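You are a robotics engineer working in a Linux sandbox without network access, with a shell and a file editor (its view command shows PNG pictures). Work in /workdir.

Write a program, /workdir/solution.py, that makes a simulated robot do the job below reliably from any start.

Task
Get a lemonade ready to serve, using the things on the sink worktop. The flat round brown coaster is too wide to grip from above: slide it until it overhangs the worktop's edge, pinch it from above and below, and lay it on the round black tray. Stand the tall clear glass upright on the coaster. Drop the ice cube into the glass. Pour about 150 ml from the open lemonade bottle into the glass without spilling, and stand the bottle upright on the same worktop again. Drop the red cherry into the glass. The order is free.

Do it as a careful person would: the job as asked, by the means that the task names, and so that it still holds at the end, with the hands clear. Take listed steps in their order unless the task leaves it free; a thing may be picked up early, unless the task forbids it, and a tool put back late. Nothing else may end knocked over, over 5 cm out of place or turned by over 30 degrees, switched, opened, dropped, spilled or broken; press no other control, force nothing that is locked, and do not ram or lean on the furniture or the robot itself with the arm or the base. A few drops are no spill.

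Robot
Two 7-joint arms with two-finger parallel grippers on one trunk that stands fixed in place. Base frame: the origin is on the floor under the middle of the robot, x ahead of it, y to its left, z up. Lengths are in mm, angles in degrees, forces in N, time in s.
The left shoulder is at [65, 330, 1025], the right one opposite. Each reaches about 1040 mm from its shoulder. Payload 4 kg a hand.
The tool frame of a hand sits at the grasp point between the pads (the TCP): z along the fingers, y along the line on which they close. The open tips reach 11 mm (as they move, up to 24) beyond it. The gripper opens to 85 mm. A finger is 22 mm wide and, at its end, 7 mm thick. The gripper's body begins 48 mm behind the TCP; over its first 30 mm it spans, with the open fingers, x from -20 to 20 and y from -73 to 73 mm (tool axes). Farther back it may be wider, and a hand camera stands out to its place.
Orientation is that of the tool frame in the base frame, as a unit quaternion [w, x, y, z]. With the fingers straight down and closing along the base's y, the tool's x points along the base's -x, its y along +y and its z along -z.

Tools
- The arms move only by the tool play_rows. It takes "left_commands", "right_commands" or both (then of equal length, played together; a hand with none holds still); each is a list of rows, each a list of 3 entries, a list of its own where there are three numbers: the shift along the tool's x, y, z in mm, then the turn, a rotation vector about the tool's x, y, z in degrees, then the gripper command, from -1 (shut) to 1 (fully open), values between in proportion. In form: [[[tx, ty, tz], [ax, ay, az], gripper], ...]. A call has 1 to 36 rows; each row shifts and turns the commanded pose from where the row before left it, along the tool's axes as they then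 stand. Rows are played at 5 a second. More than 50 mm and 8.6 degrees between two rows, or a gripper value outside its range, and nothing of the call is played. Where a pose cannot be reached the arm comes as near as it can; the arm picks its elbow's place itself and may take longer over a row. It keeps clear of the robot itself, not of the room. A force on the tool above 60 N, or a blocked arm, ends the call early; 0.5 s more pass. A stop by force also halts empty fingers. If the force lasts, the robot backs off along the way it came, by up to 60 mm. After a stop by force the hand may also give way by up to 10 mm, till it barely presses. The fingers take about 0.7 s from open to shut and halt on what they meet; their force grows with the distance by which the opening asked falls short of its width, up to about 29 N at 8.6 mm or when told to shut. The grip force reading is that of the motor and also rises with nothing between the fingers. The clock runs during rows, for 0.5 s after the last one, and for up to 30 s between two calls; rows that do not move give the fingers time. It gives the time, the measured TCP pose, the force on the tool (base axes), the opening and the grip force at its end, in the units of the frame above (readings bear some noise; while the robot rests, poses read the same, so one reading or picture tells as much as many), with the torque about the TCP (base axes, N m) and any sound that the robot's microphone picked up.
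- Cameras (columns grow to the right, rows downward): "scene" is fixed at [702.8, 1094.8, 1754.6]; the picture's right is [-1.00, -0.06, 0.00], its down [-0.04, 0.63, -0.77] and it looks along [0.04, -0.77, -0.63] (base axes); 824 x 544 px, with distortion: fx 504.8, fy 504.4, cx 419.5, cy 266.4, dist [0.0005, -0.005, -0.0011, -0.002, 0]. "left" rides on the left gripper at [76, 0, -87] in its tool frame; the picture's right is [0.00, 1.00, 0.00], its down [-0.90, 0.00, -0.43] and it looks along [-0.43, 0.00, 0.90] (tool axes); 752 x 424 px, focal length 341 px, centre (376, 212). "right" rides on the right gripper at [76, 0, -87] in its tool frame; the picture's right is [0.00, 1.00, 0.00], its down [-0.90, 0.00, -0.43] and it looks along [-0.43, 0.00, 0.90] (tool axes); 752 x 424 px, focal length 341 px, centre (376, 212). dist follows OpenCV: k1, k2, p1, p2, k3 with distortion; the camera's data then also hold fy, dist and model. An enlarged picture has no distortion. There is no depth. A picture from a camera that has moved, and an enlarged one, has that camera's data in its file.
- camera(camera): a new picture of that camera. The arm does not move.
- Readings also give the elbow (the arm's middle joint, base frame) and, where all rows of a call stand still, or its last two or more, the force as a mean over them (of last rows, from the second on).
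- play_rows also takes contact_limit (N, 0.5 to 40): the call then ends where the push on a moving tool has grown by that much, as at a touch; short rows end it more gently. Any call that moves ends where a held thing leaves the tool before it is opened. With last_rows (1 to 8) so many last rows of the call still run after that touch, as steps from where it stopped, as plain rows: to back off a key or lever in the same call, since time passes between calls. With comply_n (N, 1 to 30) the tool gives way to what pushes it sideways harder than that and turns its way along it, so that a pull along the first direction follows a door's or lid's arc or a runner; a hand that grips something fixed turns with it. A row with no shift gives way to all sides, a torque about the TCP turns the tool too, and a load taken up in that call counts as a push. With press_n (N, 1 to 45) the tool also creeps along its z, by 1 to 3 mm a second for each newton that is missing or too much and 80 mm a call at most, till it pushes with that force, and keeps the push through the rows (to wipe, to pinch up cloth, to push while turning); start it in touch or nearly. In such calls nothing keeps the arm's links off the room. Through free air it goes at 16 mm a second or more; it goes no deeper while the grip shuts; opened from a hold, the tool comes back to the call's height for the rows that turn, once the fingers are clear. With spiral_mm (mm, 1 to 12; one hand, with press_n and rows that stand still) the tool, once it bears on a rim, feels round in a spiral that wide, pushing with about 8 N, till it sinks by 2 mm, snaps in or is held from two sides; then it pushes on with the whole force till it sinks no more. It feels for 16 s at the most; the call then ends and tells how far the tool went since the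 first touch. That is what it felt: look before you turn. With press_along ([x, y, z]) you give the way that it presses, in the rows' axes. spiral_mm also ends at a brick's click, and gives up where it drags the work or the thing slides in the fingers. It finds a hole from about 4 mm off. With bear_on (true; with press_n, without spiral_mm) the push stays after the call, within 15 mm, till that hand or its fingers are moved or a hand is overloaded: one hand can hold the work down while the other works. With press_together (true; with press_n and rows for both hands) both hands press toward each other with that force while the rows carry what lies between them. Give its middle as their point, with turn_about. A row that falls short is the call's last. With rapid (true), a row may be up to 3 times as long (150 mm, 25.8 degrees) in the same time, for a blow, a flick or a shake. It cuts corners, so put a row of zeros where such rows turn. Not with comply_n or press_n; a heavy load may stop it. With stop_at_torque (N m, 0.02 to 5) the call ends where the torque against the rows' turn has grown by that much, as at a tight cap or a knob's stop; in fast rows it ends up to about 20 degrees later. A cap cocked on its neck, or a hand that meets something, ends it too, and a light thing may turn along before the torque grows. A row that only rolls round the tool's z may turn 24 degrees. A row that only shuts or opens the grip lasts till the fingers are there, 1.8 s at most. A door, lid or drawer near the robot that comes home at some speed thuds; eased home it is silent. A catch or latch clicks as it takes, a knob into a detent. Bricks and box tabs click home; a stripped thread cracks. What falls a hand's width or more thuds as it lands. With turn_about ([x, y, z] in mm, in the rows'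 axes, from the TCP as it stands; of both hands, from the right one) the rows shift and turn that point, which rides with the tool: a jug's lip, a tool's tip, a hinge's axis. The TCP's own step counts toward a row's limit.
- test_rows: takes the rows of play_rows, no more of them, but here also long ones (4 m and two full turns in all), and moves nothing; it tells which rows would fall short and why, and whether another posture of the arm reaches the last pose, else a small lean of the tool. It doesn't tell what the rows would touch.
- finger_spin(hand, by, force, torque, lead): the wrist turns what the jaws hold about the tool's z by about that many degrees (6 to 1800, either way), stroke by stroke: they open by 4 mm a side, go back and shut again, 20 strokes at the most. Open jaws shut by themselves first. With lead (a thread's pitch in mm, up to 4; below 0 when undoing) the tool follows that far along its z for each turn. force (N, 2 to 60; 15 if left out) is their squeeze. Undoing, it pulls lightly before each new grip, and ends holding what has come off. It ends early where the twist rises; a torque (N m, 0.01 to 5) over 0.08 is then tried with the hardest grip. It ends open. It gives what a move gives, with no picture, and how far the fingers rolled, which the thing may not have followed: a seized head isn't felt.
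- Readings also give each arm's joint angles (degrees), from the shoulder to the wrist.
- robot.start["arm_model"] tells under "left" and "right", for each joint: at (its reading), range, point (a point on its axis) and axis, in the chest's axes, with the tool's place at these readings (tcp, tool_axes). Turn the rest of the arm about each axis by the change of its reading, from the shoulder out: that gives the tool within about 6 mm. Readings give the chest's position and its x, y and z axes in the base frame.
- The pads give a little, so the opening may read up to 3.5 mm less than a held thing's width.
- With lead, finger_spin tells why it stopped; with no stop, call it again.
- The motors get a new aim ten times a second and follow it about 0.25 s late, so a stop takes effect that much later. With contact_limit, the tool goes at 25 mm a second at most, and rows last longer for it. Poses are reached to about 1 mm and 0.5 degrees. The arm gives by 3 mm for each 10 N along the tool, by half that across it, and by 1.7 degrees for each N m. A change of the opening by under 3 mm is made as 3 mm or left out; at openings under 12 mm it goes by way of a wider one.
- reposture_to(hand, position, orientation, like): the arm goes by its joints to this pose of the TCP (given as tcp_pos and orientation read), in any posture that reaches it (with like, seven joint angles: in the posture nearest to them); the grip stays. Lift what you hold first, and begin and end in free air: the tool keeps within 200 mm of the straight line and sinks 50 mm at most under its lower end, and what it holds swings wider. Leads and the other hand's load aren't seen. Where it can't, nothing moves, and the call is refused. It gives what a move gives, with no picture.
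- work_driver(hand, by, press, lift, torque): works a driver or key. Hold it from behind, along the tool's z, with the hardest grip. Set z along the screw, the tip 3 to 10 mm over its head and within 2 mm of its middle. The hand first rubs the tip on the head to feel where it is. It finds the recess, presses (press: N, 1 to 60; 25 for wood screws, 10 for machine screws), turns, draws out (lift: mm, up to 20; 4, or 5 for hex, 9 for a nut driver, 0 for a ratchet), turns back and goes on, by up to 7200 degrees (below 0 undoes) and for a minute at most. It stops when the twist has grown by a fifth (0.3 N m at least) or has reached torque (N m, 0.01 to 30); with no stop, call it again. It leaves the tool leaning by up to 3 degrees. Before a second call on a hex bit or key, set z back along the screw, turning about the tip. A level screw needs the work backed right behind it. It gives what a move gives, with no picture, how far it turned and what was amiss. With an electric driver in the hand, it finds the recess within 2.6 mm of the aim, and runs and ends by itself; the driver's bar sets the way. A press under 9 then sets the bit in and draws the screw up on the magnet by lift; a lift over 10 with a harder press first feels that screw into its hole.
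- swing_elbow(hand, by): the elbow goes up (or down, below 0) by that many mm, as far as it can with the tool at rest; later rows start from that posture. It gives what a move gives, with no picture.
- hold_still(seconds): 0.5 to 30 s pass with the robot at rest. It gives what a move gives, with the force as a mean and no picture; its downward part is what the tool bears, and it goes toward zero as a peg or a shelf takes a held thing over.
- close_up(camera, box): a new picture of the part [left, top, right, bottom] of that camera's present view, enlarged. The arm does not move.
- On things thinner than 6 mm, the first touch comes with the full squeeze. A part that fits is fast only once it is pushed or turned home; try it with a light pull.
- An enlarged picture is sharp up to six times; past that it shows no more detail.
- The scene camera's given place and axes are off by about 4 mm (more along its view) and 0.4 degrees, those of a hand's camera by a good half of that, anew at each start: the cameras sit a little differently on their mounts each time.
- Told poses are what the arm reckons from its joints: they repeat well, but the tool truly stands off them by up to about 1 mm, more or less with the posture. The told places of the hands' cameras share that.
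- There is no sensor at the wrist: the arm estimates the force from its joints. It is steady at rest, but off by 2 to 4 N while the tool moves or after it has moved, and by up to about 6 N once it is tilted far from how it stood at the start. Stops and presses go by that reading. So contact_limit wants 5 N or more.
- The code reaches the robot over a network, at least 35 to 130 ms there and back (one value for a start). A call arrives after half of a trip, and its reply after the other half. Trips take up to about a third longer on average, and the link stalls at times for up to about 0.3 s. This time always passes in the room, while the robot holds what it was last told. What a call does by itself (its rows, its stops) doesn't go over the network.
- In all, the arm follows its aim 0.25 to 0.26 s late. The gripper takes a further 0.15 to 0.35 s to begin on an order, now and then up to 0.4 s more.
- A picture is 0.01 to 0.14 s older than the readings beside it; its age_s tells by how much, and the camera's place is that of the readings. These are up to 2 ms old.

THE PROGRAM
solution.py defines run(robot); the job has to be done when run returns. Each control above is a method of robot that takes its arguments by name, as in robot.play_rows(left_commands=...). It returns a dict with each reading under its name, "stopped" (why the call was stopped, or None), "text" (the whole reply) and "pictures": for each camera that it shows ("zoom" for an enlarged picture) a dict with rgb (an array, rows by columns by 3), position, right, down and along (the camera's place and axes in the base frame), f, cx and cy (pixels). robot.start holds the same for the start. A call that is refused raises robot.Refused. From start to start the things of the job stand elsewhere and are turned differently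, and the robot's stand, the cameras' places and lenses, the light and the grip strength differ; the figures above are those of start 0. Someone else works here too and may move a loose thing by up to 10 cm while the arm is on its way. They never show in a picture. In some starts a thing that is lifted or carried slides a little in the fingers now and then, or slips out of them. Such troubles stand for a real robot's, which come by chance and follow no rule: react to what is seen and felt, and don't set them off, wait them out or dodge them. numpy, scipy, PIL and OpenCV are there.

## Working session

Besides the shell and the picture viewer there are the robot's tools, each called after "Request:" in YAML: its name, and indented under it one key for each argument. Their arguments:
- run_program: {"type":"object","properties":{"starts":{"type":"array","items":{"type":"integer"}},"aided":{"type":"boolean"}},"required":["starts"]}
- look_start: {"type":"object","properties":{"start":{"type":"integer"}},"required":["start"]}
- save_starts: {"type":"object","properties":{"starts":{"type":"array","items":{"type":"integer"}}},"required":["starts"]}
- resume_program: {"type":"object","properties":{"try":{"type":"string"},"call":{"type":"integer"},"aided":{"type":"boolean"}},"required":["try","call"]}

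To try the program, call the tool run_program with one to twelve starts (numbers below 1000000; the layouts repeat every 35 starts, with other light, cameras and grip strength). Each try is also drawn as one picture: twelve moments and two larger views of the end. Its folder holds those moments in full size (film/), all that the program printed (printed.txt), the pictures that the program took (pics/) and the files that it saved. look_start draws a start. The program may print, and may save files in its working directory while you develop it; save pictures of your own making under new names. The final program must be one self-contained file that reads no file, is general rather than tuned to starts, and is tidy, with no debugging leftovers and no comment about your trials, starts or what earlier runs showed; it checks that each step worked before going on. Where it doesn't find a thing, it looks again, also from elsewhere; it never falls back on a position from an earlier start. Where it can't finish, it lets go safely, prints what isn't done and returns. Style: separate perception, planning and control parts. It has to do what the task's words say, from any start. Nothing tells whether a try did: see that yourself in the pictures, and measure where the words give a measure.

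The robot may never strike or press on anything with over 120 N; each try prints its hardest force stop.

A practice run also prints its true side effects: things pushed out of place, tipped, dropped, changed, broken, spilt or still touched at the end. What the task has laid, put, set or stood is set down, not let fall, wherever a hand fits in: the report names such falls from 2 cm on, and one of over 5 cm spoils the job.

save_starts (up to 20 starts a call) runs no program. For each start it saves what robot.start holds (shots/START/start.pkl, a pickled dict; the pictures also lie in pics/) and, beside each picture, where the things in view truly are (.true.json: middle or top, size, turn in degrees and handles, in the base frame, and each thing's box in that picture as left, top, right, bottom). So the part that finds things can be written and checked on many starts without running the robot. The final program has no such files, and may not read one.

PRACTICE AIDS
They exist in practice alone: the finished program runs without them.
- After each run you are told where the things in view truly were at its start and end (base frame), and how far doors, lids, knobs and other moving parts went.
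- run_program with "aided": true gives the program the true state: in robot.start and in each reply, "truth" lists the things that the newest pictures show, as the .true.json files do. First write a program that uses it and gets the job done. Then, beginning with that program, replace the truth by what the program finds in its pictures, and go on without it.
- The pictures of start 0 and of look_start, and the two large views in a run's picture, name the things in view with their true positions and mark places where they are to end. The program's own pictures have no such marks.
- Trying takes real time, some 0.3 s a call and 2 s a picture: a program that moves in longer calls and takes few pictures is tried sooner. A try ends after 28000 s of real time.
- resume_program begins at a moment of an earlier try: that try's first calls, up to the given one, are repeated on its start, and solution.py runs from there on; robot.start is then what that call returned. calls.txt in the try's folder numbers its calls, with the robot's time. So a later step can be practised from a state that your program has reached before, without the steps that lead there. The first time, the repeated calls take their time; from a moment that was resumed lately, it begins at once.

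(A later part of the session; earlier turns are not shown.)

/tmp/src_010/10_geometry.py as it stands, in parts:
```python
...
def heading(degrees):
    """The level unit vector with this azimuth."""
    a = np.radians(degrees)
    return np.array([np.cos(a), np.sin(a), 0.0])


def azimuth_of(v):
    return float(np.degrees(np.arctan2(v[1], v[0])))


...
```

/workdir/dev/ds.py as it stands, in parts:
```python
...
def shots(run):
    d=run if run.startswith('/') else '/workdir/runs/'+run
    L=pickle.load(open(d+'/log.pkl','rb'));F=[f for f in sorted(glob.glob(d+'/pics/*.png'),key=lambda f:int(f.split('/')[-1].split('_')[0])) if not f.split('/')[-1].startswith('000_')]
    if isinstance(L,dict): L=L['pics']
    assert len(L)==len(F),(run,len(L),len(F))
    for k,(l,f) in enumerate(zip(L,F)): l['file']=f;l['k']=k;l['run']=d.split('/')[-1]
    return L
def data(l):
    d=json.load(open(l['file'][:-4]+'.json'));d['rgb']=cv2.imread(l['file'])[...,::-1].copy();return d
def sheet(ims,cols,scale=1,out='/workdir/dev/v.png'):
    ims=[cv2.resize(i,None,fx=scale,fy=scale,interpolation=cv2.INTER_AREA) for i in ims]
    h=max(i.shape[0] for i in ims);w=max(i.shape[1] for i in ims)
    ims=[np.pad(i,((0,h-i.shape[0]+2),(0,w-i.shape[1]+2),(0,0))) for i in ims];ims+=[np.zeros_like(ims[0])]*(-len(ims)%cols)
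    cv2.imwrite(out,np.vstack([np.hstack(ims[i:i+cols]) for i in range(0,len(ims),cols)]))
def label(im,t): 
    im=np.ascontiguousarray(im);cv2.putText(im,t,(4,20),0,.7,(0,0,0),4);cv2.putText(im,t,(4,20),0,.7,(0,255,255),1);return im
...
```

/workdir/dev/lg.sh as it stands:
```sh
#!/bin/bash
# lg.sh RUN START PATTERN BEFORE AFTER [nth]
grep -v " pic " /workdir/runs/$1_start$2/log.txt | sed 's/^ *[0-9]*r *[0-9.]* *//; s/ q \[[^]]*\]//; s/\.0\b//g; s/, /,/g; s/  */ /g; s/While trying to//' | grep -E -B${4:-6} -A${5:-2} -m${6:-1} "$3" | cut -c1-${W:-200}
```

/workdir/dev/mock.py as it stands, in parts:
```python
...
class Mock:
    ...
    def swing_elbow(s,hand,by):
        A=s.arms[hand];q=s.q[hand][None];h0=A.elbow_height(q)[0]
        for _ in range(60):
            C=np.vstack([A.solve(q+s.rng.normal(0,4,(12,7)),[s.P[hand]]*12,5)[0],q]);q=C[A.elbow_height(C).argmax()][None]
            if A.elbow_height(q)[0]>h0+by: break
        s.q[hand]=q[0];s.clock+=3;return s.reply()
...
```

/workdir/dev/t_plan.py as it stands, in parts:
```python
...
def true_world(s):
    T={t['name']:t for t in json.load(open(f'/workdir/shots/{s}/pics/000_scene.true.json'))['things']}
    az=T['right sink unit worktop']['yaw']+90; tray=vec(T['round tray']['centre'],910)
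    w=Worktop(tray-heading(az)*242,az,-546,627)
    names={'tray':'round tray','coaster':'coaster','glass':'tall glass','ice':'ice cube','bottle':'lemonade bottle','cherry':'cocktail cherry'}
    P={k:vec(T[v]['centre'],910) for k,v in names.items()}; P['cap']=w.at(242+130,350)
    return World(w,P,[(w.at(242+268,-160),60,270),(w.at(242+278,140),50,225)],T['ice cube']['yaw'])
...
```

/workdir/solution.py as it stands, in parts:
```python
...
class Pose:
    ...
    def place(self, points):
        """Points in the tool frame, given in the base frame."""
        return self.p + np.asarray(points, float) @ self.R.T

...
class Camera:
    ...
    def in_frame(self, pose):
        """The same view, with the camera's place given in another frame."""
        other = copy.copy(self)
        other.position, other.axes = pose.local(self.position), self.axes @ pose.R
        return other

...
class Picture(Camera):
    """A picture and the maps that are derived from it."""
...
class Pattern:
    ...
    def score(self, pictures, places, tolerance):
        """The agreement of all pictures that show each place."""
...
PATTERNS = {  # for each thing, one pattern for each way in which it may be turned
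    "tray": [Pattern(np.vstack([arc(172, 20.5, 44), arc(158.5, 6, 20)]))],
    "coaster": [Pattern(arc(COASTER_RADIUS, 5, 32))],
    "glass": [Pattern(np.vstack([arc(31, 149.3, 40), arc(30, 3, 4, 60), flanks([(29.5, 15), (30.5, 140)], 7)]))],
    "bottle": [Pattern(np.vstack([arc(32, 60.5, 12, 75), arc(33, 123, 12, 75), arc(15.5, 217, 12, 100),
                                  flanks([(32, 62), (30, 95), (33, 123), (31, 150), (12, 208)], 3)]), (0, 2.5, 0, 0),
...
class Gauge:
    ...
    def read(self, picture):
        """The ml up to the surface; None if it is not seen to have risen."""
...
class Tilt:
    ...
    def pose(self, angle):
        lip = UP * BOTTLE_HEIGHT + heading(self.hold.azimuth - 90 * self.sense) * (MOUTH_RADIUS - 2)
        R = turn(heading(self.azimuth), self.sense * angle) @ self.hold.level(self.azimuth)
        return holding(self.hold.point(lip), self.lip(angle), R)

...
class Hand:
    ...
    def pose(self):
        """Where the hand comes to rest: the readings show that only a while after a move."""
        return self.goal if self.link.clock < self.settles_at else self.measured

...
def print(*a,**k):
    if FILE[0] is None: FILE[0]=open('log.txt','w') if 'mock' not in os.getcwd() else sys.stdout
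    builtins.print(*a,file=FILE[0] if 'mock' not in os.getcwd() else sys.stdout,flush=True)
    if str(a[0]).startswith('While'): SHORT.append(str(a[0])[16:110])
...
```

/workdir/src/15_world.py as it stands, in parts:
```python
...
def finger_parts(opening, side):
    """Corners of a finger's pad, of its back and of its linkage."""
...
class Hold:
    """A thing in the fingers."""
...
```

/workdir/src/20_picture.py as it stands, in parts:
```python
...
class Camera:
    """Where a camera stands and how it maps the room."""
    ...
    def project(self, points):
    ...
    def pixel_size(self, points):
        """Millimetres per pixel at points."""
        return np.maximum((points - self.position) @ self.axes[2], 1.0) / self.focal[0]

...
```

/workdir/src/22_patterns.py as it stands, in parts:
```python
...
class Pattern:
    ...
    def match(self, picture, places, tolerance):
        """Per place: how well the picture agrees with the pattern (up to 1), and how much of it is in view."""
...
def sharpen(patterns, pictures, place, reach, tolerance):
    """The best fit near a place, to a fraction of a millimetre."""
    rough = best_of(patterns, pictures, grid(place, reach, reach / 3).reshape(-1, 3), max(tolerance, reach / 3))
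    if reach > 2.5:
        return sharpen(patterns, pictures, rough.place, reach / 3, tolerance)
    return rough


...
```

View /workdir/dev/v.png

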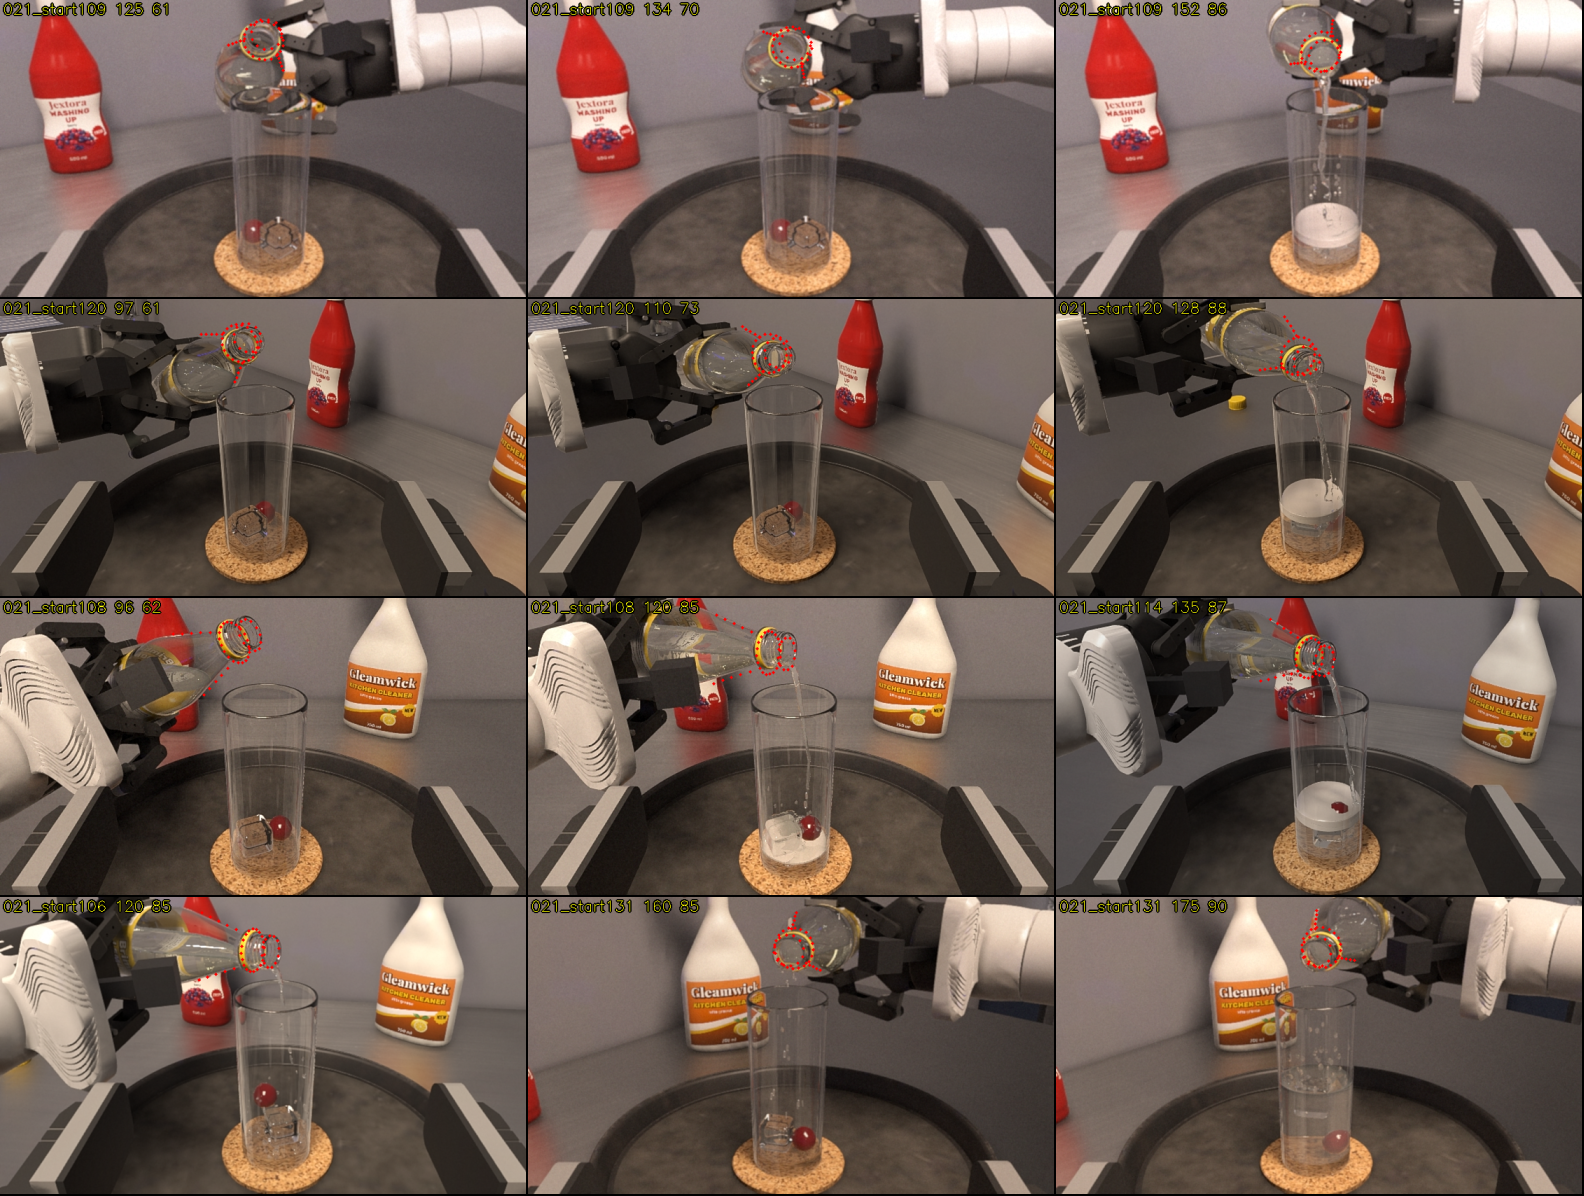

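```bash
cd /workdir && export OMP_NUM_THREADS=1 OPENBLAS_NUM_THREADS=1; cat src/15_world.py; cat > dev/t_slide.py <<'E'
import sys,glob,re;sys.path.insert(0,'/workdir/dev');sys.path.insert(0,'/workdir')
from ds import *
import solution as S
def pic(l):
    d=data(l);s=l['camera'];p,R,w=l['hands'][s][:3];pose=S.Pose(p,R);d['position']=pose.place(l['eyes'][s]);fingers=[S.finger_parts(w,k) for k in (1,-1)]
    hidden=[np.vstack(pair) for parts in fingers for pair in zip(parts,parts[1:3])]+[np.vstack([parts[2],parts[2]-S.UP*25]) for parts in fingers]
    return S.Picture(d,[pose.place(x) for x in hidden])
def profile(l,pat=None):
    s=l['camera'];pose=S.Pose(*l['hands'][s][:2]);hold=S.Hold(l['hands'][s][3],*l['holds'][s])
    P=pic(l).in_frame(S.Pose(pose.place(hold.foot),pose.R@hold.upright.T));z=np.arange(-80,15.)
    return z,(pat or S.PATTERNS[hold.name][0]).score([P],z[:,None]*S.UP,1.0)
if __name__=='__main__':
  for r in sorted(glob.glob('/workdir/runs/02[01]_*')):
    L=shots(r)
    for k in re.findall(r' slide (\d+)',open(r+'/log.txt').read()):
        z,s=profile(L[int(k)]);i=s.argmax();o=np.abs(z-z[i])>6
        print(r[-12:],k,z[i],'%.2f'%s[i],'2nd %.2f at %d'%(s[o].max(),z[o][s[o].argmax()]))
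E
python dev/t_slide.py
```

```text
# ======================================================================
# The room and the hand
# ======================================================================

SHAPES = {  # upright cylinders that enclose a thing: radius, height
    "tray": [(TRAY_RADIUS, TRAY_FLOOR)],
    "coaster": [(COASTER_RADIUS, COASTER_THICKNESS)],
    "glass": [(GLASS_RADIUS, GLASS_HEIGHT)],
    "bottle": [(BOTTLE_RADIUS, 165.0), (24.0, 195.0), (17.0, BOTTLE_HEIGHT)],
    "ice": [(17.0, ICE_HEIGHT)],
    "cherry": [(CHERRY_RADIUS + 1, 2 * CHERRY_RADIUS)],
    "cap": [(16.0, 16.0)],
}
BOTTLE_PROFILE = [(30, 0), (32, 10), (32, 45), (32, 80), (32, 120), (31, 145), (27, 165), (21, 185),
                  (16, 205), (16, 214), (MOUTH_RADIUS, BOTTLE_HEIGHT)]


@lru_cache
def body_points(name):
    """Points on the surface of an upright thing, from the middle of its foot."""
    radius, height = SHAPES[name][0]
    profile = [(radius, z) for z in np.linspace(0, height, 2 + int(height // 50))]
    return np.vstack([circle(r, 16) + UP * z for r, z in (BOTTLE_PROFILE if name == "bottle" else profile)])


@dataclass
class Worktop:
    """The worktop: a point on its front edge, the azimuth into it, and its free ends along the edge."""
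    origin: np.ndarray
    azimuth: float
    right_end: float = -620.0
    left_end: float = 620.0

    @property
    def height(self):
        return self.origin[2]

    def at(self, inward, leftward, above=0.0):
        return self.origin + inward * heading(self.azimuth) + leftward * heading(self.azimuth + 90) + above * UP

    def coordinates(self, points):
        offset = points - self.origin
        return offset @ heading(self.azimuth), offset @ heading(self.azimuth + 90)

    def surface(self, border):
        """Points all over the worktop, but for a border."""
        return np.array([self.at(inward, leftward) for inward in np.linspace(border, WORKTOP_DEPTH - border, 15)
                         for leftward in np.linspace(self.right_end + border, self.left_end - border, 30)])

    def margin(self, points):
        """How far points lie inside the worktop's outline."""
        inward, leftward = self.coordinates(points)
        return np.minimum(np.minimum(inward, WORKTOP_DEPTH - inward),
                          np.minimum(leftward - self.right_end, self.left_end - leftward))


@dataclass
class World:
    """What is known of the room."""
    worktop: Worktop
    places: dict                                   # name -> middle of the thing's foot
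    clutter: list = field(default_factory=list)    # (place, radius, height) of what else stands there
    ice_yaw: float = 0.0

    def with_place(self, name, place):
        """The same room with one thing elsewhere, or without it."""
        places = {**self.places, name: place}
        return replace(self, places={key: value for key, value in places.items() if value is not None})

    def with_move(self, name, place):
        """The same room with one thing elsewhere, and with it whatever it bears."""
        old, reach = self.places[name], SHAPES[name][0][0]
        return replace(self, places={key: at + place - old if at[2] > old[2] and apart(at, old) < reach else at
                                     for key, at in self.places.items()}).with_place(name, place)

    def rests_on(self, name, base, within):
        return name in self.places and base in self.places and apart(self.places[name], self.places[base]) < within

    def set_down(self, name, points):
        """The points at the height at which this thing would stand there."""
        points = np.array(points, float)
        points[..., 2] = self.worktop.height
        for base, reach, rise in (("tray", TRAY_RADIUS - 10, TRAY_FLOOR),
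                                  ("coaster", COASTER_RADIUS - 5, COASTER_THICKNESS),
                                  ("glass", GLASS_RADIUS - 5, GLASS_FLOOR)):
            if base == name:
                break
            if base in self.places:
                over = np.linalg.norm((points - self.places[base])[..., :2], axis=-1) < reach
                points[..., 2] = np.where(over, self.places[base][2] + rise, points[..., 2])
        return points

    def cylinders(self, but=()):
        """Place, radius and height of the cylinders that enclose the things."""
        return self.clutter + [(place, *shape) for name, place in self.places.items() if name not in but
                               for shape in SHAPES[name]]

    def bodies(self, but=()):
        """For each of those cylinders: points that enclose it with some room to spare."""
        return [place + np.vstack([circle(radius + 7, 12) + UP * z for z in np.linspace(0, height + 4, 8)])
                for place, radius, height in self.cylinders(but)]

    def gap_to_room(self, points):
        """Distance of points from the worktop, the wall behind it and the tray's floor."""
        inward, _ = self.worktop.coordinates(points)
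        gap = np.minimum(np.maximum(-inward, points[..., 2] - self.worktop.height), WORKTOP_DEPTH - 20 - inward)
        return np.minimum(gap, gap_to_cylinder(points, self.places["tray"], *SHAPES["tray"][0]))

    def gap_to_things(self, points, ignore=()):
        """Distance of points from the tray's rim and from the things that are not ignored."""
        tray = self.places["tray"]
        across = np.abs(gap_to_cylinder(points, tray, TRAY_RADIUS - 7, np.inf)) - 7
        gap = np.maximum(across, points[..., 2] - tray[2] - TRAY_RIM)
        for cylinder in self.cylinders(but=("tray", *ignore)):
            gap = np.minimum(gap, gap_to_cylinder(points, *cylinder))
        return gap


# The hand, in its tool frame.
OPEN, WRIST_LENGTH = 85.0, 310.0
EYE = np.array([76.0, 0.0, -87.0])
PAD_POINTS = 16


def fingertip(opening):
    """How far the fingers reach beyond the TCP: they swing forward as they shut."""
    return float(np.sqrt(57.5 ** 2 - (opening / 2 - 5.7) ** 2) - 33.0)


def corners(xs, ys, zs):
    return np.array(list(itertools.product(xs, ys, zs)), float)


def finger_parts(opening, side):
    """Corners of a finger's pad, of its back and of its linkage."""
    half, tip = opening / 2, fingertip(opening)
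    parts = (corners((-11, 11), (half, half + 7), (tip, tip - 20)),
             corners((-14, 14), (half + 14,), (tip - 22,)),
             corners((-14, 14), (half + 31,), (tip - 45,)),
             corners((-18, 18), (62 + 0.2 * half,), (-64 - 0.55 * half,)))
    return [part * [1, side, 1] for part in parts]


@lru_cache
def hand_points(opening):
    """Points on the surface of hand and wrist; the pads come first."""
    left, right = finger_parts(opening, 1), finger_parts(opening, -1)
    rings = [circle(radius, 12) + UP * z for radius, z in
             ((39, -85), (39, -120), (43, -155), (43, -190), (43, -225), (47, -260), (58, -WRIST_LENGTH))]
    fittings = [corners((-20, 0, 20), (-20, 0, 20), (-58,)), corners((64, 94), (-15, 15), (-76, -108)),
                corners((-62,), (-16, 16), (-72, -110)), corners((60, 85), (-45, 0, 45), (-140, -165))]
    return np.vstack([left[0], right[0], *left[1:], *right[1:], *rings, *fittings])


@dataclass
class Hold:
    """A thing in the fingers."""
    name: str
    foot: np.ndarray      # middle of its foot, in the tool frame
    upright: np.ndarray   # the tool's axes when it was taken

    @classmethod
    def of(cls, name, place, pose):
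        return cls(name, pose.local(place), pose.R)

    def point(self, offset):
        """In the tool frame: the point of the thing that lay at this offset from its foot."""
        return self.foot + offset @ self.upright

    @cached_property
    def points(self):
        return self.point(body_points(self.name))

    @property
    def azimuth(self):
        """Where the hand pointed when it took the thing."""
        return azimuth_of(self.upright[:, 2])

    def level(self, azimuth):
        """Tool axes that keep the thing upright while the hand points toward this azimuth."""
        return turn(UP, azimuth - self.azimuth) @ self.upright
s/020_start0 45 0.0 0.57 2nd 0.23 at -80
/020_start10 57 0.0 0.41 2nd 0.17 at -53
/020_start14 57 -1.0 0.58 2nd 0.20 at -46
s/020_start2 45 -7.0 0.58 2nd 0.24 at -61
/020_start21 45 -1.0 0.55 2nd 0.18 at -44
/020_start22 45 2.0 0.61 2nd 0.17 at -35
/020_start26 99 1.0 0.55 2nd 0.18 at -6
/020_start30 45 -2.0 0.34 2nd 0.11 at -9
s/020_start4 47 -2.0 0.55 2nd 0.13 at -9
s/020_start6 53 0.0 0.60 2nd 0.21 at -42
021_start106 47 1.0 0.56 2nd 0.22 at -19
021_start108 47 1.0 0.62 2nd 0.26 at -40
021_start109 47 1.0 0.60 2nd 0.18 at -35
021_start110 53 -64.0 0.31 2nd 0.22 at -52
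021_start112 107 -7.0 0.63 2nd 0.25 at -62
021_start113 47 -1.0 0.57 2nd 0.22 at -43
021_start114 47 1.0 0.57 2nd 0.18 at -41
021_start116 45 2.0 0.58 2nd 0.21 at -37
021_start117 45 0.0 0.57 2nd 0.21 at -42
021_start118 49 0.0 0.55 2nd 0.18 at -40
021_start120 49 1.0 0.57 2nd 0.18 at -40
021_start131 47 -2.0 0.53 2nd 0.16 at -9
```

```bash
cd /workdir && export OMP_NUM_THREADS=1 OPENBLAS_NUM_THREADS=1; cat > /tmp/t.py <<'E'
import sys;sys.path.insert(0,'/workdir/dev')
from t_slide import *
def prof(P,name,az,tol=1.0):
    z=np.arange(-80,12.);pl=np.array([a*S.UP+c*S.heading(az) for a in z for c in range(-4,5)])
    sc,seen=S.PATTERNS[name][0].match(P,pl,tol);sc=(sc*(seen>.15)).reshape(len(z),-1).max(1);i=sc.argmax();o=np.abs(z-z[i])>6
    return '%3d %.2f (2nd %.2f at %3d) seen %.2f'%(z[i],sc[i],sc[o].max(),z[o][sc[o].argmax()],seen.reshape(len(z),-1)[i].mean())
for r in sorted(glob.glob('/workdir/runs/02[01]_*')):
    L=shots(r);t=open(r+'/log.txt').read();o=r[-12:]
    for k in re.findall(r' slide (\d+)',t):
        l=L[int(k)];s=l['camera'];pose=S.Pose(*l['hands'][s][:2]);hold=S.Hold(l['hands'][s][3],*l['holds'][s])
        o+=' | '+prof(pic(l).in_frame(S.Pose(pose.place(hold.foot),pose.R@hold.upright.T)),'glass',hold.azimuth)
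    for k in re.findall(r' look (\d+) approach:bottle',t)[-1:]:
        l=L[int(k)];s=l['camera'];pose=S.Pose(*l['hands'][s][:2])
        o+=' | B '+prof(pic(l).in_frame(S.Pose(l['places']['bottle'],np.eye(3))),'bottle',S.azimuth_of(pose.R[:,2]))
    print(o)
E
python /tmp/t.py; python dev/ds.py 021_start106 2 0.9 47 86 88 89
```

```text
s/020_start0 |  -1 0.76 (2nd 0.38 at -37) seen 0.87 | B  -2 0.68 (2nd 0.60 at  -9) seen 0.77
/020_start10 |   1 0.77 (2nd 0.32 at -48) seen 0.87 | B  -2 0.68 (2nd 0.58 at  -9) seen 0.77
/020_start14 |   0 0.80 (2nd 0.40 at -40) seen 0.88 | B   0 0.75 (2nd 0.61 at  -7) seen 0.76
s/020_start2 |  -8 0.74 (2nd 0.37 at -59) seen 0.86 | B  -1 0.66 (2nd 0.52 at  -8) seen 0.77
/020_start21 |   0 0.73 (2nd 0.33 at -42) seen 0.88 | B  -1 0.54 (2nd 0.49 at  -8) seen 0.77
/020_start22 |   2 0.77 (2nd 0.28 at -34) seen 0.86 | B   0 0.67 (2nd 0.57 at  -7) seen 0.77
/020_start26 |   0 0.75 (2nd 0.28 at  -7) seen 0.75 | B  -1 0.66 (2nd 0.57 at  -8) seen 0.77
/020_start30 |  -5 0.57 (2nd 0.47 at   3) seen 0.68 | B  -1 0.67 (2nd 0.56 at   6) seen 0.77
s/020_start4 |  -3 0.76 (2nd 0.30 at -10) seen 0.74 | B  -1 0.64 (2nd 0.54 at  -8) seen 0.77
s/020_start6 |  -1 0.77 (2nd 0.39 at -38) seen 0.88 | B   2 0.77 (2nd 0.61 at  -7) seen 0.76
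021_start106 |   0 0.76 (2nd 0.30 at -31) seen 0.87 | B  -1 0.71 (2nd 0.60 at  -8) seen 0.77
021_start108 |   1 0.80 (2nd 0.42 at -38) seen 0.86 | B  -1 0.61 (2nd 0.50 at  -8) seen 0.77
021_start109 |   1 0.75 (2nd 0.37 at -34) seen 0.88 | B   0 0.66 (2nd 0.52 at  -9) seen 0.77
021_start110 | -65 0.65 (2nd 0.38 at -58) seen 0.66
021_start112 |  -7 0.81 (2nd 0.38 at -60) seen 0.86 | B   0 0.70 (2nd 0.55 at -20) seen 0.76
021_start113 |   0 0.74 (2nd 0.35 at -43) seen 0.87 | B  -1 0.68 (2nd 0.58 at -27) seen 0.76
021_start114 |   0 0.72 (2nd 0.37 at -37) seen 0.86 | B   4 0.52 (2nd 0.29 at  -3) seen 0.77
021_start116 |   2 0.76 (2nd 0.37 at -34) seen 0.87 | B   3 0.72 (2nd 0.62 at  -8) seen 0.76
021_start117 |   1 0.75 (2nd 0.42 at -39) seen 0.87 | B   1 0.71 (2nd 0.56 at  -6) seen 0.77
021_start118 |   0 0.69 (2nd 0.41 at -36) seen 0.88 | B   0 0.73 (2nd 0.53 at  -7) seen 0.75
021_start120 |   1 0.72 (2nd 0.36 at -36) seen 0.86 | B   1 0.69 (2nd 0.58 at -22) seen 0.76
021_start131 |  -1 0.76 (2nd 0.26 at  -8) seen 0.75 | B  -1 0.59 (2nd 0.54 at  -8) seen 0.77
```

View /workdir/dev/v.png

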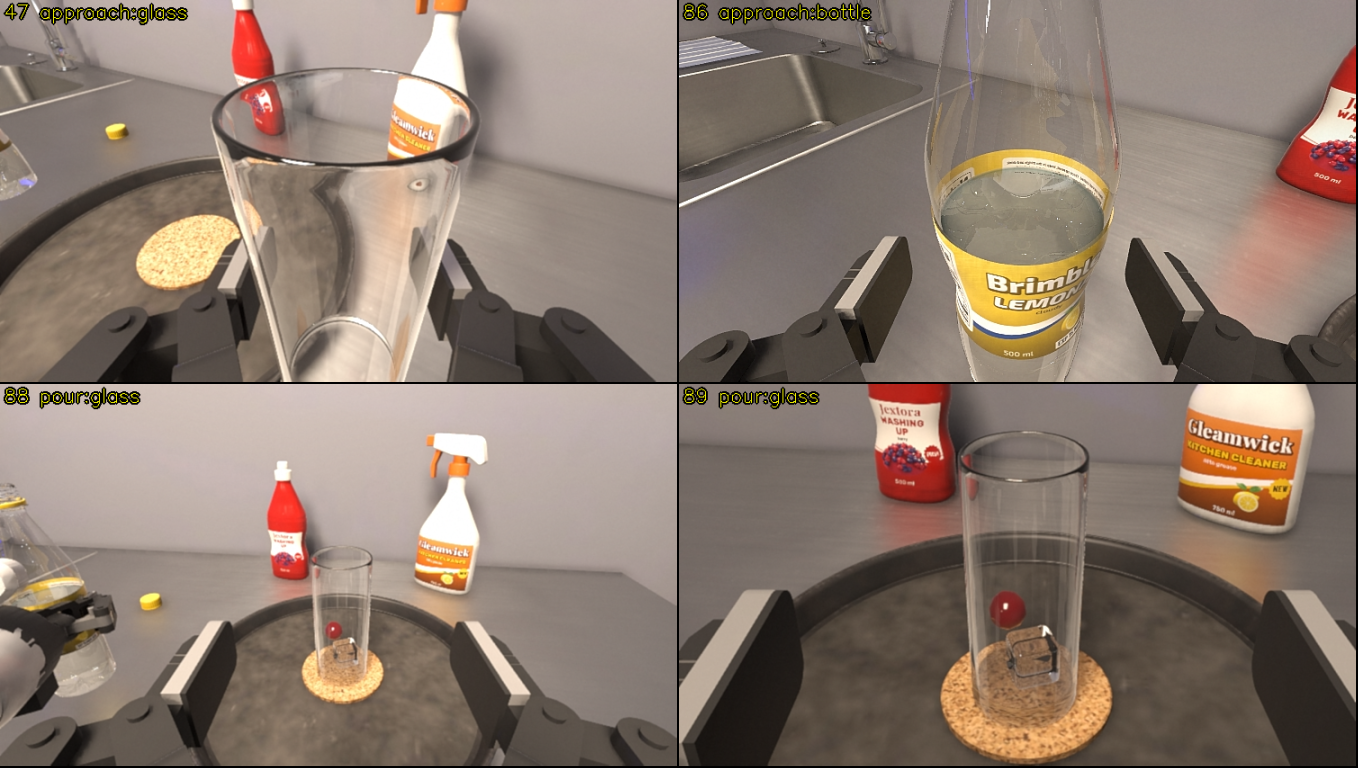

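```bash
cd /workdir && grep -n " 421.8 s\| 420.0 s" runs/021_start109/calls.txt; cp solution.py /tmp/sol021.py; cat > solution.py <<'E'
def run(robot):
    def show(r): print(r['clock'],r['right_joint angles'],r['right_elbow'],r['right_tcp_pos'],r.get('stopped'),[l for l in r['text'].split('\n') if not l.startswith(('left_','right_','chest','clock'))])
    show(robot.start)
    for by in (100,300,100):
        try: show(robot.swing_elbow(hand='right',by=by))
        except robot.Refused as e: print('refused',e)
E
for s in 113 114 118; do dev/lg.sh 021 $s REFUSED 2 3 1; grep -B1 -A3 REFUSED runs/021_start$s/log.txt | grep -o "q \[[^]]*\]"; done
```

```text
225:225 420.0 s reposture_to
226:226 421.8 s play_rows
 look 88 drop:glass 0.70 0.27 err [712,46,920]
414 r play 19 [289,-657,1270] F [1,0,1] w 85.1 0.1 
 REFUSED reposture_to reposture_to was refused: it found no way there; nothing moved
 pour the lemonade: reposture_to was refused: it found no way there; nothing moved.
418.8 l play 1 [289,656,1270] F [-1,1,-1] w 84.7 0 
429.8 l repo 0 [456,517,1270] F [-2,3,0] w 84.7 0.1 
q [63, -31, 60, 69, -134, -108, 143]
q [-50, 0, 6, 69, 0, 92, 0]
q [-78, 16, -11, 105, 98, -98, -59]
 look 76 drop:glass 0.70 0.27 err [773,49,920]
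337.6 r play 20 [288,-658,1269] F [-1,-2,-2] w 85.1 0 
 REFUSED reposture_to reposture_to was refused: it found no way there; nothing moved
 pour the lemonade: reposture_to was refused: it found no way there; nothing moved.
353.2 l repo 0 [672,327,1270] F [2,-2,0] w 85.1 0 
354.6 l play 4 [672,328,1107] F [2,-1,0] w 85.1 0 
q [-112, 31, -116, 68, -132, -107, 143]
q [10, 2, 10, 109, 3, -8, -3]
q [8, 18, 10, 127, 3, -44, -5]
 look 54 stand:glass 0.61 0.32 err [728,164,920]
212 r play 19 [289,-656,1272] F [2,0,0] w 85.2 0 
 REFUSED reposture_to reposture_to was refused: it found no way there; nothing moved
 drop the ice into the glass: reposture_to was refused: it found no way there; nothing moved.
229.9 l repo 0 [494,383,1270] F [-1,-1,-1] w 85.2 0 
231.7 l play 6 [494,383,1017] F [-1,-2,0] w 62.4 0.1 
q [58, -27, 63, 70, -139, -104, 148]
q [14, -6, 4, 84, 26, 71, -42]
q [11, 2, 1, 125, 53, 31, -81]
```

Request:
resume_program:
  try: "021_start109"
  call: 226

```text
start 109: the program ran to its end; ended at 431 s after 3 calls; force stops 0; side effects: none; picture: runs/022_start109/film.png
truly, at the start (base frame, mm): coaster middle [182.0, -715.0, 913.0], turned 174.0 degrees; round tray middle [544.0, -474.0, 922.0], turned 135.0 degrees; tall glass middle [445.0, -911.0, 985.0], turned 61.0 degrees; ice cube middle [427.0, -283.0, 922.0], turned -133.0 degrees; lemonade bottle middle [908.0, -185.0, 1026.0], turned 2.0 degrees; right sink unit worktop top [621.0, -493.0, 910.0], turned -135.0 degrees; cocktail cherry middle [304.0, -488.0, 919.0], turned 135.0 degrees
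truly, at the end (base frame, mm): coaster middle [548.0, -469.0, 917.0], turned -129.0 degrees; round tray middle [545.0, -474.0, 922.0], turned 135.0 degrees; tall glass middle [546.0, -467.0, 995.0], turned 172.0 degrees; lemonade bottle middle [908.0, -185.0, 1026.0], turned 2.0 degrees; right sink unit worktop top [621.0, -493.0, 910.0], turned -135.0 degrees; lid middle [884.0, -318.0, 918.0], turned 135.0 degrees; washing-up liquid middle [840.0, -571.0, 1022.0], turned -145.0 degrees
truly, parts that move: sink unit cupboard door turns from 0 (shut) to 94 (open) degrees: 0 at the start, 0 to 0 on the way, 0 at the end
421.8 [65.9, 43.2, 72.3, 96.9, 63.5, -10.0, -103.3] [188.1, -66.9, 1327.0] [767.4, -172.5, 1126.4] None ["right joints allow a turn about the tool's z of: [230.0, -350.0]"]
427.2 [56.9, 33.8, 51.5, 96.6, -49.7, -6.8, 19.8] [197.0, -134.9, 1371.9] [767.3, -171.8, 1126.1] None ['right hand out of reach, approached as far as the arm can: row 1']
429.7 [31.9, 27.1, 11.7, 95.7, -71.7, -24.6, 54.9] [226.8, -233.0, 1399.0] [767.3, -172.0, 1126.4] None ['right hand out of reach, approached as far as the arm can: row 1']
430.6 [32.0, 27.1, 11.8, 95.7, -71.6, -24.5, 54.8] [227.0, -231.9, 1399.0] [767.2, -171.8, 1126.3] None ['right hand out of reach, approached as far as the arm can: row 1']
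```

```bash
cd /workdir && grep -E "inspect [0-9]|survey |While|look .*ice" runs/021_start112/log.txt | grep -v " pic "| cut -c1-260; grep -E "survey |inspect [0-9]" runs/021_start1{06,08,09,13,14,16,17,18,20,31}/log.txt | grep -v " pic " | sed 's/runs.021_start//; s/.log.txt: *//; s/tray.*cap/../; s/top.*//' | cut -c1-120; W=120 dev/lg.sh 021 113 "shut to 0" 8 14 1;  W=120 dev/lg.sh 021 116 "shut to 17" 10 10 1
```

```text
      inspect 23 ice [724. 363. 910.] False 0.43 0.32 
      inspect 29 ice [693. -58. 910.] False 0.27 0.24 
      inspect 35 ice [1087. -168.  910.] False 0.06 0.06 
      inspect 41 ice [681. -32. 910.] False 0.28 0.26 
      inspect 63 ice [725. 363. 910.] False 0.42 0.33 
      inspect 69 ice [1112.  -78.  910.] False 0.07 0.06 
      inspect 75 ice [1165.  132.  910.] False 0.03 0.03 
      inspect 81 ice [1085. -166.  910.] False 0.06 0.05 
      survey tray  [820.0, 54.0, 910.0]; bottle 0.51 0.12 [613.0, 283.0, 910.0]; coaster 0.78 0.27 [695.0, -213.0, 910.0]; cherry 0.70 0.18 [660.0, -128.0, 910.0]; cap 0.73 0.13 [948.0, 401.0, 910.0]; glass 0.74 0.29 [701.0, -340.0, 910.0]; top [578.  54. 910.
While trying to drop the ice into the glass: the ice is not in sight.
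      inspect 132 ice [725. 367. 910.] True 0.43 0.32 [725.0, 363.0, 910.0]
      look 134 approach:ice 0.51 0.17 err [727.0, 362.0, 910.0]
While trying to drop the ice into the glass: the ice or something near it is not where it was.
      look 136 approach:ice 0.54 0.23 err [724.0, 368.0, 910.0]
      look 138 approach:ice 0.54 0.13 err [724.0, 368.0, 910.0]
106inspect 21 ice [576. 475. 910.] True 0.44 0.08 [574.0, 475.0, 910.0]
106survey .. 0.75 0.20 [848.0, 400.0, 910.0]; glass 0.74 0.24 [588.0, -205.0, 910.0]; ice 0.44 0.08 [574.0, 475.0, 910.0
108inspect 21 ice [640. 281. 910.] True 0.59 0.13 [642.0, 281.0, 910.0]
108survey .. 0.75 0.20 [848.0, 301.0, 910.0]; glass 0.60 0.30 [802.0, -305.0, 910.0]; ice 0.59 0.13 [642.0, 281.0, 910.0
109inspect 21 ice [ 430. -278.  910.] True 0.45 0.37 [427.0, -281.0, 910.0]
109survey .. 0.69 0.22 [881.0, -316.0, 910.0]; glass 0.52 0.32 [443.0, -908.0, 910.0]; ice 0.45 0.37 [427.0, -281.0, 910
113inspect 21 ice [803. 385. 910.] True 0.45 0.33 [803.0, 386.0, 910.0]
113survey .. 0.73 0.21 [847.0, 399.0, 910.0]; glass 0.58 0.34 [957.0, -303.0, 910.0]; ice 0.45 0.33 [803.0, 386.0, 910.0
113inspect 62 ice [806. 387. 910.] True 0.45 0.16 [779.0, 473.0, 910.0]
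114inspect 21 ice [608. 488. 910.] True 0.44 0.09 [610.0, 486.0, 910.0]
114survey .. 0.79 0.21 [899.0, 402.0, 910.0]; glass 0.75 0.27 [802.0, -347.0, 910.0]; ice 0.44 0.09 [610.0, 486.0, 910.0
114inspect 88 bottle [819. 326. 910.] True 0.64 0.16 [818.0, 327.0, 910.0]
116inspect 19 ice [741. 350. 910.] True 0.56 0.05 [741.0, 348.0, 910.0]
116survey .. 0.69 0.20 [952.0, 350.0, 910.0]; glass 0.64 0.40 [863.0, -248.0, 910.0]; ice 0.56 0.05 [741.0, 348.0, 910.0
117inspect 19 ice [600. 199. 910.] True 0.59 0.29 [602.0, 199.0, 910.0]
117survey .. 0.77 0.20 [850.0, 301.0, 910.0]; glass 0.65 0.27 [815.0, -496.0, 910.0]; ice 0.59 0.29 [602.0, 199.0, 910.0
117inspect 70 cherry [ 558. -230.  910.] True 0.77 0.04 [512.0, -181.0, 910.0]
118inspect 19 ice [628. 462. 910.] True 0.68 0.10 [628.0, 460.0, 910.0]
118survey .. 0.74 0.20 [845.0, 500.0, 910.0]; glass 0.60 0.26 [967.0, -218.0, 910.0]; ice 0.68 0.10 [628.0, 460.0, 910.0
120inspect 23 ice [593. 308. 910.] True 0.61 0.07 [592.0, 305.0, 910.0]
120survey .. 0.69 0.21 [851.0, 352.0, 910.0]; glass 0.63 0.39 [837.0, -428.0, 910.0]; ice 0.61 0.07 [592.0, 305.0, 910.0
131inspect 21 ice [ 608. -238.  910.] True 0.55 0.36 [608.0, -235.0, 910.0]
131survey .. 0.69 0.19 [920.0, -350.0, 910.0]; glass 0.58 0.25 [356.0, -950.0, 910.0]; ice 0.55 0.36 [608.0, -235.0, 910
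131inspect 72 cherry [ 337. -521.  910.] True 0.76 0.03 [263.0, -542.0, 910.0]
258.1 l play 18 [669,309,1016] F [-1,0,-1] w 62.5 0.1 
 look 54 approach:ice 0.60 0.09 err [798,383,910]
260.3 l play 3 [700,328,960] F [-2,1,0] w 62.5 0.1 
 look 56 approach:ice 0.65 0.07 err [806,387,910]
262.4 l play 4 [774,369,971] F [-2,0,0] w 62.5 0.1 
266.7 l play 18 [799,384,937] F [-4,0,1] w 62.5 0 
268.5 l play 1 [799,384,937] F [-3,-1,0] w 0 29.4 
270.1 l play 1 [799,384,937] F [-3,-1,0] w 62 0.1 
 drop the ice into the glass: the fingers shut to 0 mm and did not hold the ice.
274.4 l play 8 [749,355,1066] F [-1,0,-1] w 62 0.1 
276.6 l play 3 [664,329,1017] F [-3,1,-2] w 62 0.1 
 look 58 approach:ice 0.41 0.07 err [806,387,910]
 drop the ice into the glass: the ice is not in sight.
280.2 l play 3 [677,313,1024] F [-1,2,-2] w 85.1 0 
283.5 l play 6 [597,315,1269] F [-2,0,-1] w 85.1 0 
292.8 l repo 0 [602,549,1270] F [0,-2,-1] w 85.1 0.1 
294.8 l play 6 [675,578,1024] F [-1,1,-2] w 85.1 0.1 
 inspect 62 ice [806. 387. 910.] True 0.45 0.16 [779,473,910]
303.5 l play 2 [677,573,1013] F [-2,0,-1] w 62 0.1 
 look 64 approach:ice 0.49 0.14 err [780,473,910]
 drop the ice into the glass: the ice or something near it is not where it was.
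316.2 l play 7 [530,514,1270] F [-1,1,0] w 62 0.2 
333.3 l repo 0 [597,353,1270] F [-2,2,0] w 62 0.1 
271.1 r play 6 [510,-217,1016] F [-2,-1,3] w 56.3 0 
 look 64 approach:cherry 0.78 0.06 err [661,-180,910]
273.4 r play 3 [550,-208,959] F [-1,-1,1] w 56.3 0.1 
 look 66 approach:cherry 0.78 0.08 err [661,-180,910]
276 r play 9 [662,-180,983] F [-1,0,0] w 56.3 0 
280.5 r play 19 [662,-180,938] F [0,1,2] w 56.3 0 
281.8 r play 1 [662,-180,938] F [0,1,2] w 28.5 0.1 
282.8 r play 1 [662,-180,938] F [0,1,3] w 22.4 0.1 
283.9 r play 1 [662,-180,938] F [0,1,2] w 17.3 0 
285.2 r play 1 [662,-180,938] F [0,1,2] w 56.3 0 
 drop the cherry into the glass: the fingers shut to 17 mm and did not hold the cherry.
289.9 r play 4 [661,-180,1027] F [-1,0,0] w 56.3 0 
292.9 r play 6 [511,-217,1015] F [-2,-1,0] w 56.3 0 
 look 68 approach:cherry 0.73 0.06 err [661,-118,910] MOVED cherry [-1. 62. 0.] err [661,-118,910]
 drop the cherry into the glass: the cherry or something near it is not where it was.
305.2 r play 4 [541,-217,1015] F [-1,-1,0] w 56.3 0.1 
 look 70 approach:cherry 0.77 0.05 err [662,-118,910]
307.5 r play 3 [574,-191,959] F [-1,0,1] w 56.3 0.1 
 look 72 approach:cherry 0.77 0.07 err [661,-118,910]
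310.2 r play 9 [662,-119,982] F [0,0,0] w 56.3 0 
314.5 r play 19 [662,-119,936] F [0,1,1] w 56.3 0 
```

```bash
cd /workdir && export OMP_NUM_THREADS=1 OPENBLAS_NUM_THREADS=1; cat > dev/t_ice3.py <<'E'
import sys,glob,re;sys.path.insert(0,'/workdir/dev');sys.path.insert(0,'/workdir')
from t_slide import *
from t_plan import true_world
def cases(pat='02[01]_*'):
    for r in sorted(glob.glob('/workdir/runs/'+pat)):
        n=int(r.split('start')[1]);W=true_world(n%35);L=shots(r)
        for l in L:
            if l['tag'] in('inspect:ice','approach:ice') and l['tool']=='camera':
                c=S.Camera({**data(l)});px=c.project(W.places['ice']+S.UP*12)
                if abs(px[0]-376)<60 and np.linalg.norm(c.position-W.places['ice'])<400: yield n,W,l,L[l['k']+1]
if __name__=='__main__':
    ims=[]
    for n,W,a,b in cases():
        P=[pic(a),pic(b)];f=S.sharpen(S.PATTERNS['ice'],P,W.places['ice'],6.,1.5);pt=S.PATTERNS['ice'][f.variant];e=S.replace(pt,tint=None)
        t=[(pt.match(p,f.place[None],1.5)[0][0],e.match(p,f.place[None],1.5)[0][0]) for p in P]
        d=P[0].position-f.place
        s='%d %d %s %.2f  full %.2f e%.2f zoom %.2f e%.2f  el %.0f d %.0f'%(n,a['k'],a['tag'][:3],f.score,*t[0],*t[1],np.degrees(np.arcsin(d[2]/np.linalg.norm(d))),np.linalg.norm(d))
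        if a['tag'][0]=='i' or f.score<.5: print(s)
        if f.score<.48 and f.score>.25:
            im=data(b)['rgb'][...,::-1].copy();c=P[1].project(f.place+S.UP*12).astype(int);w=int(38/P[1].pixel_size(f.place))
            cr=cv2.getRectSubPix(im,(2*w,2*w),tuple(map(float,c)));ims.append(label(cv2.resize(cr,(250,250)),'%d %d %.2f'%(n,a['k'],f.score)))
    sheet(ims,6)
E
python dev/t_ice3.py
```

```text
Traceback (most recent call last):
  File "/workdir/dev/t_ice3.py", line 13, in <module>
    for n,W,a,b in cases():
                   ~~~~~^^
  File "/workdir/dev/t_ice3.py", line 6, in cases
    n=int(r.split('start')[1]);W=true_world(n%35);L=shots(r)
                                 ~~~~~~~~~~^^^^^^
  File "/workdir/dev/t_plan.py", line 5, in true_world
    az=T['right sink unit worktop']['yaw']+90; tray=vec(T['round tray']['centre'],910)
                                                    ^^^
NameError: name 'vec' is not defined
```

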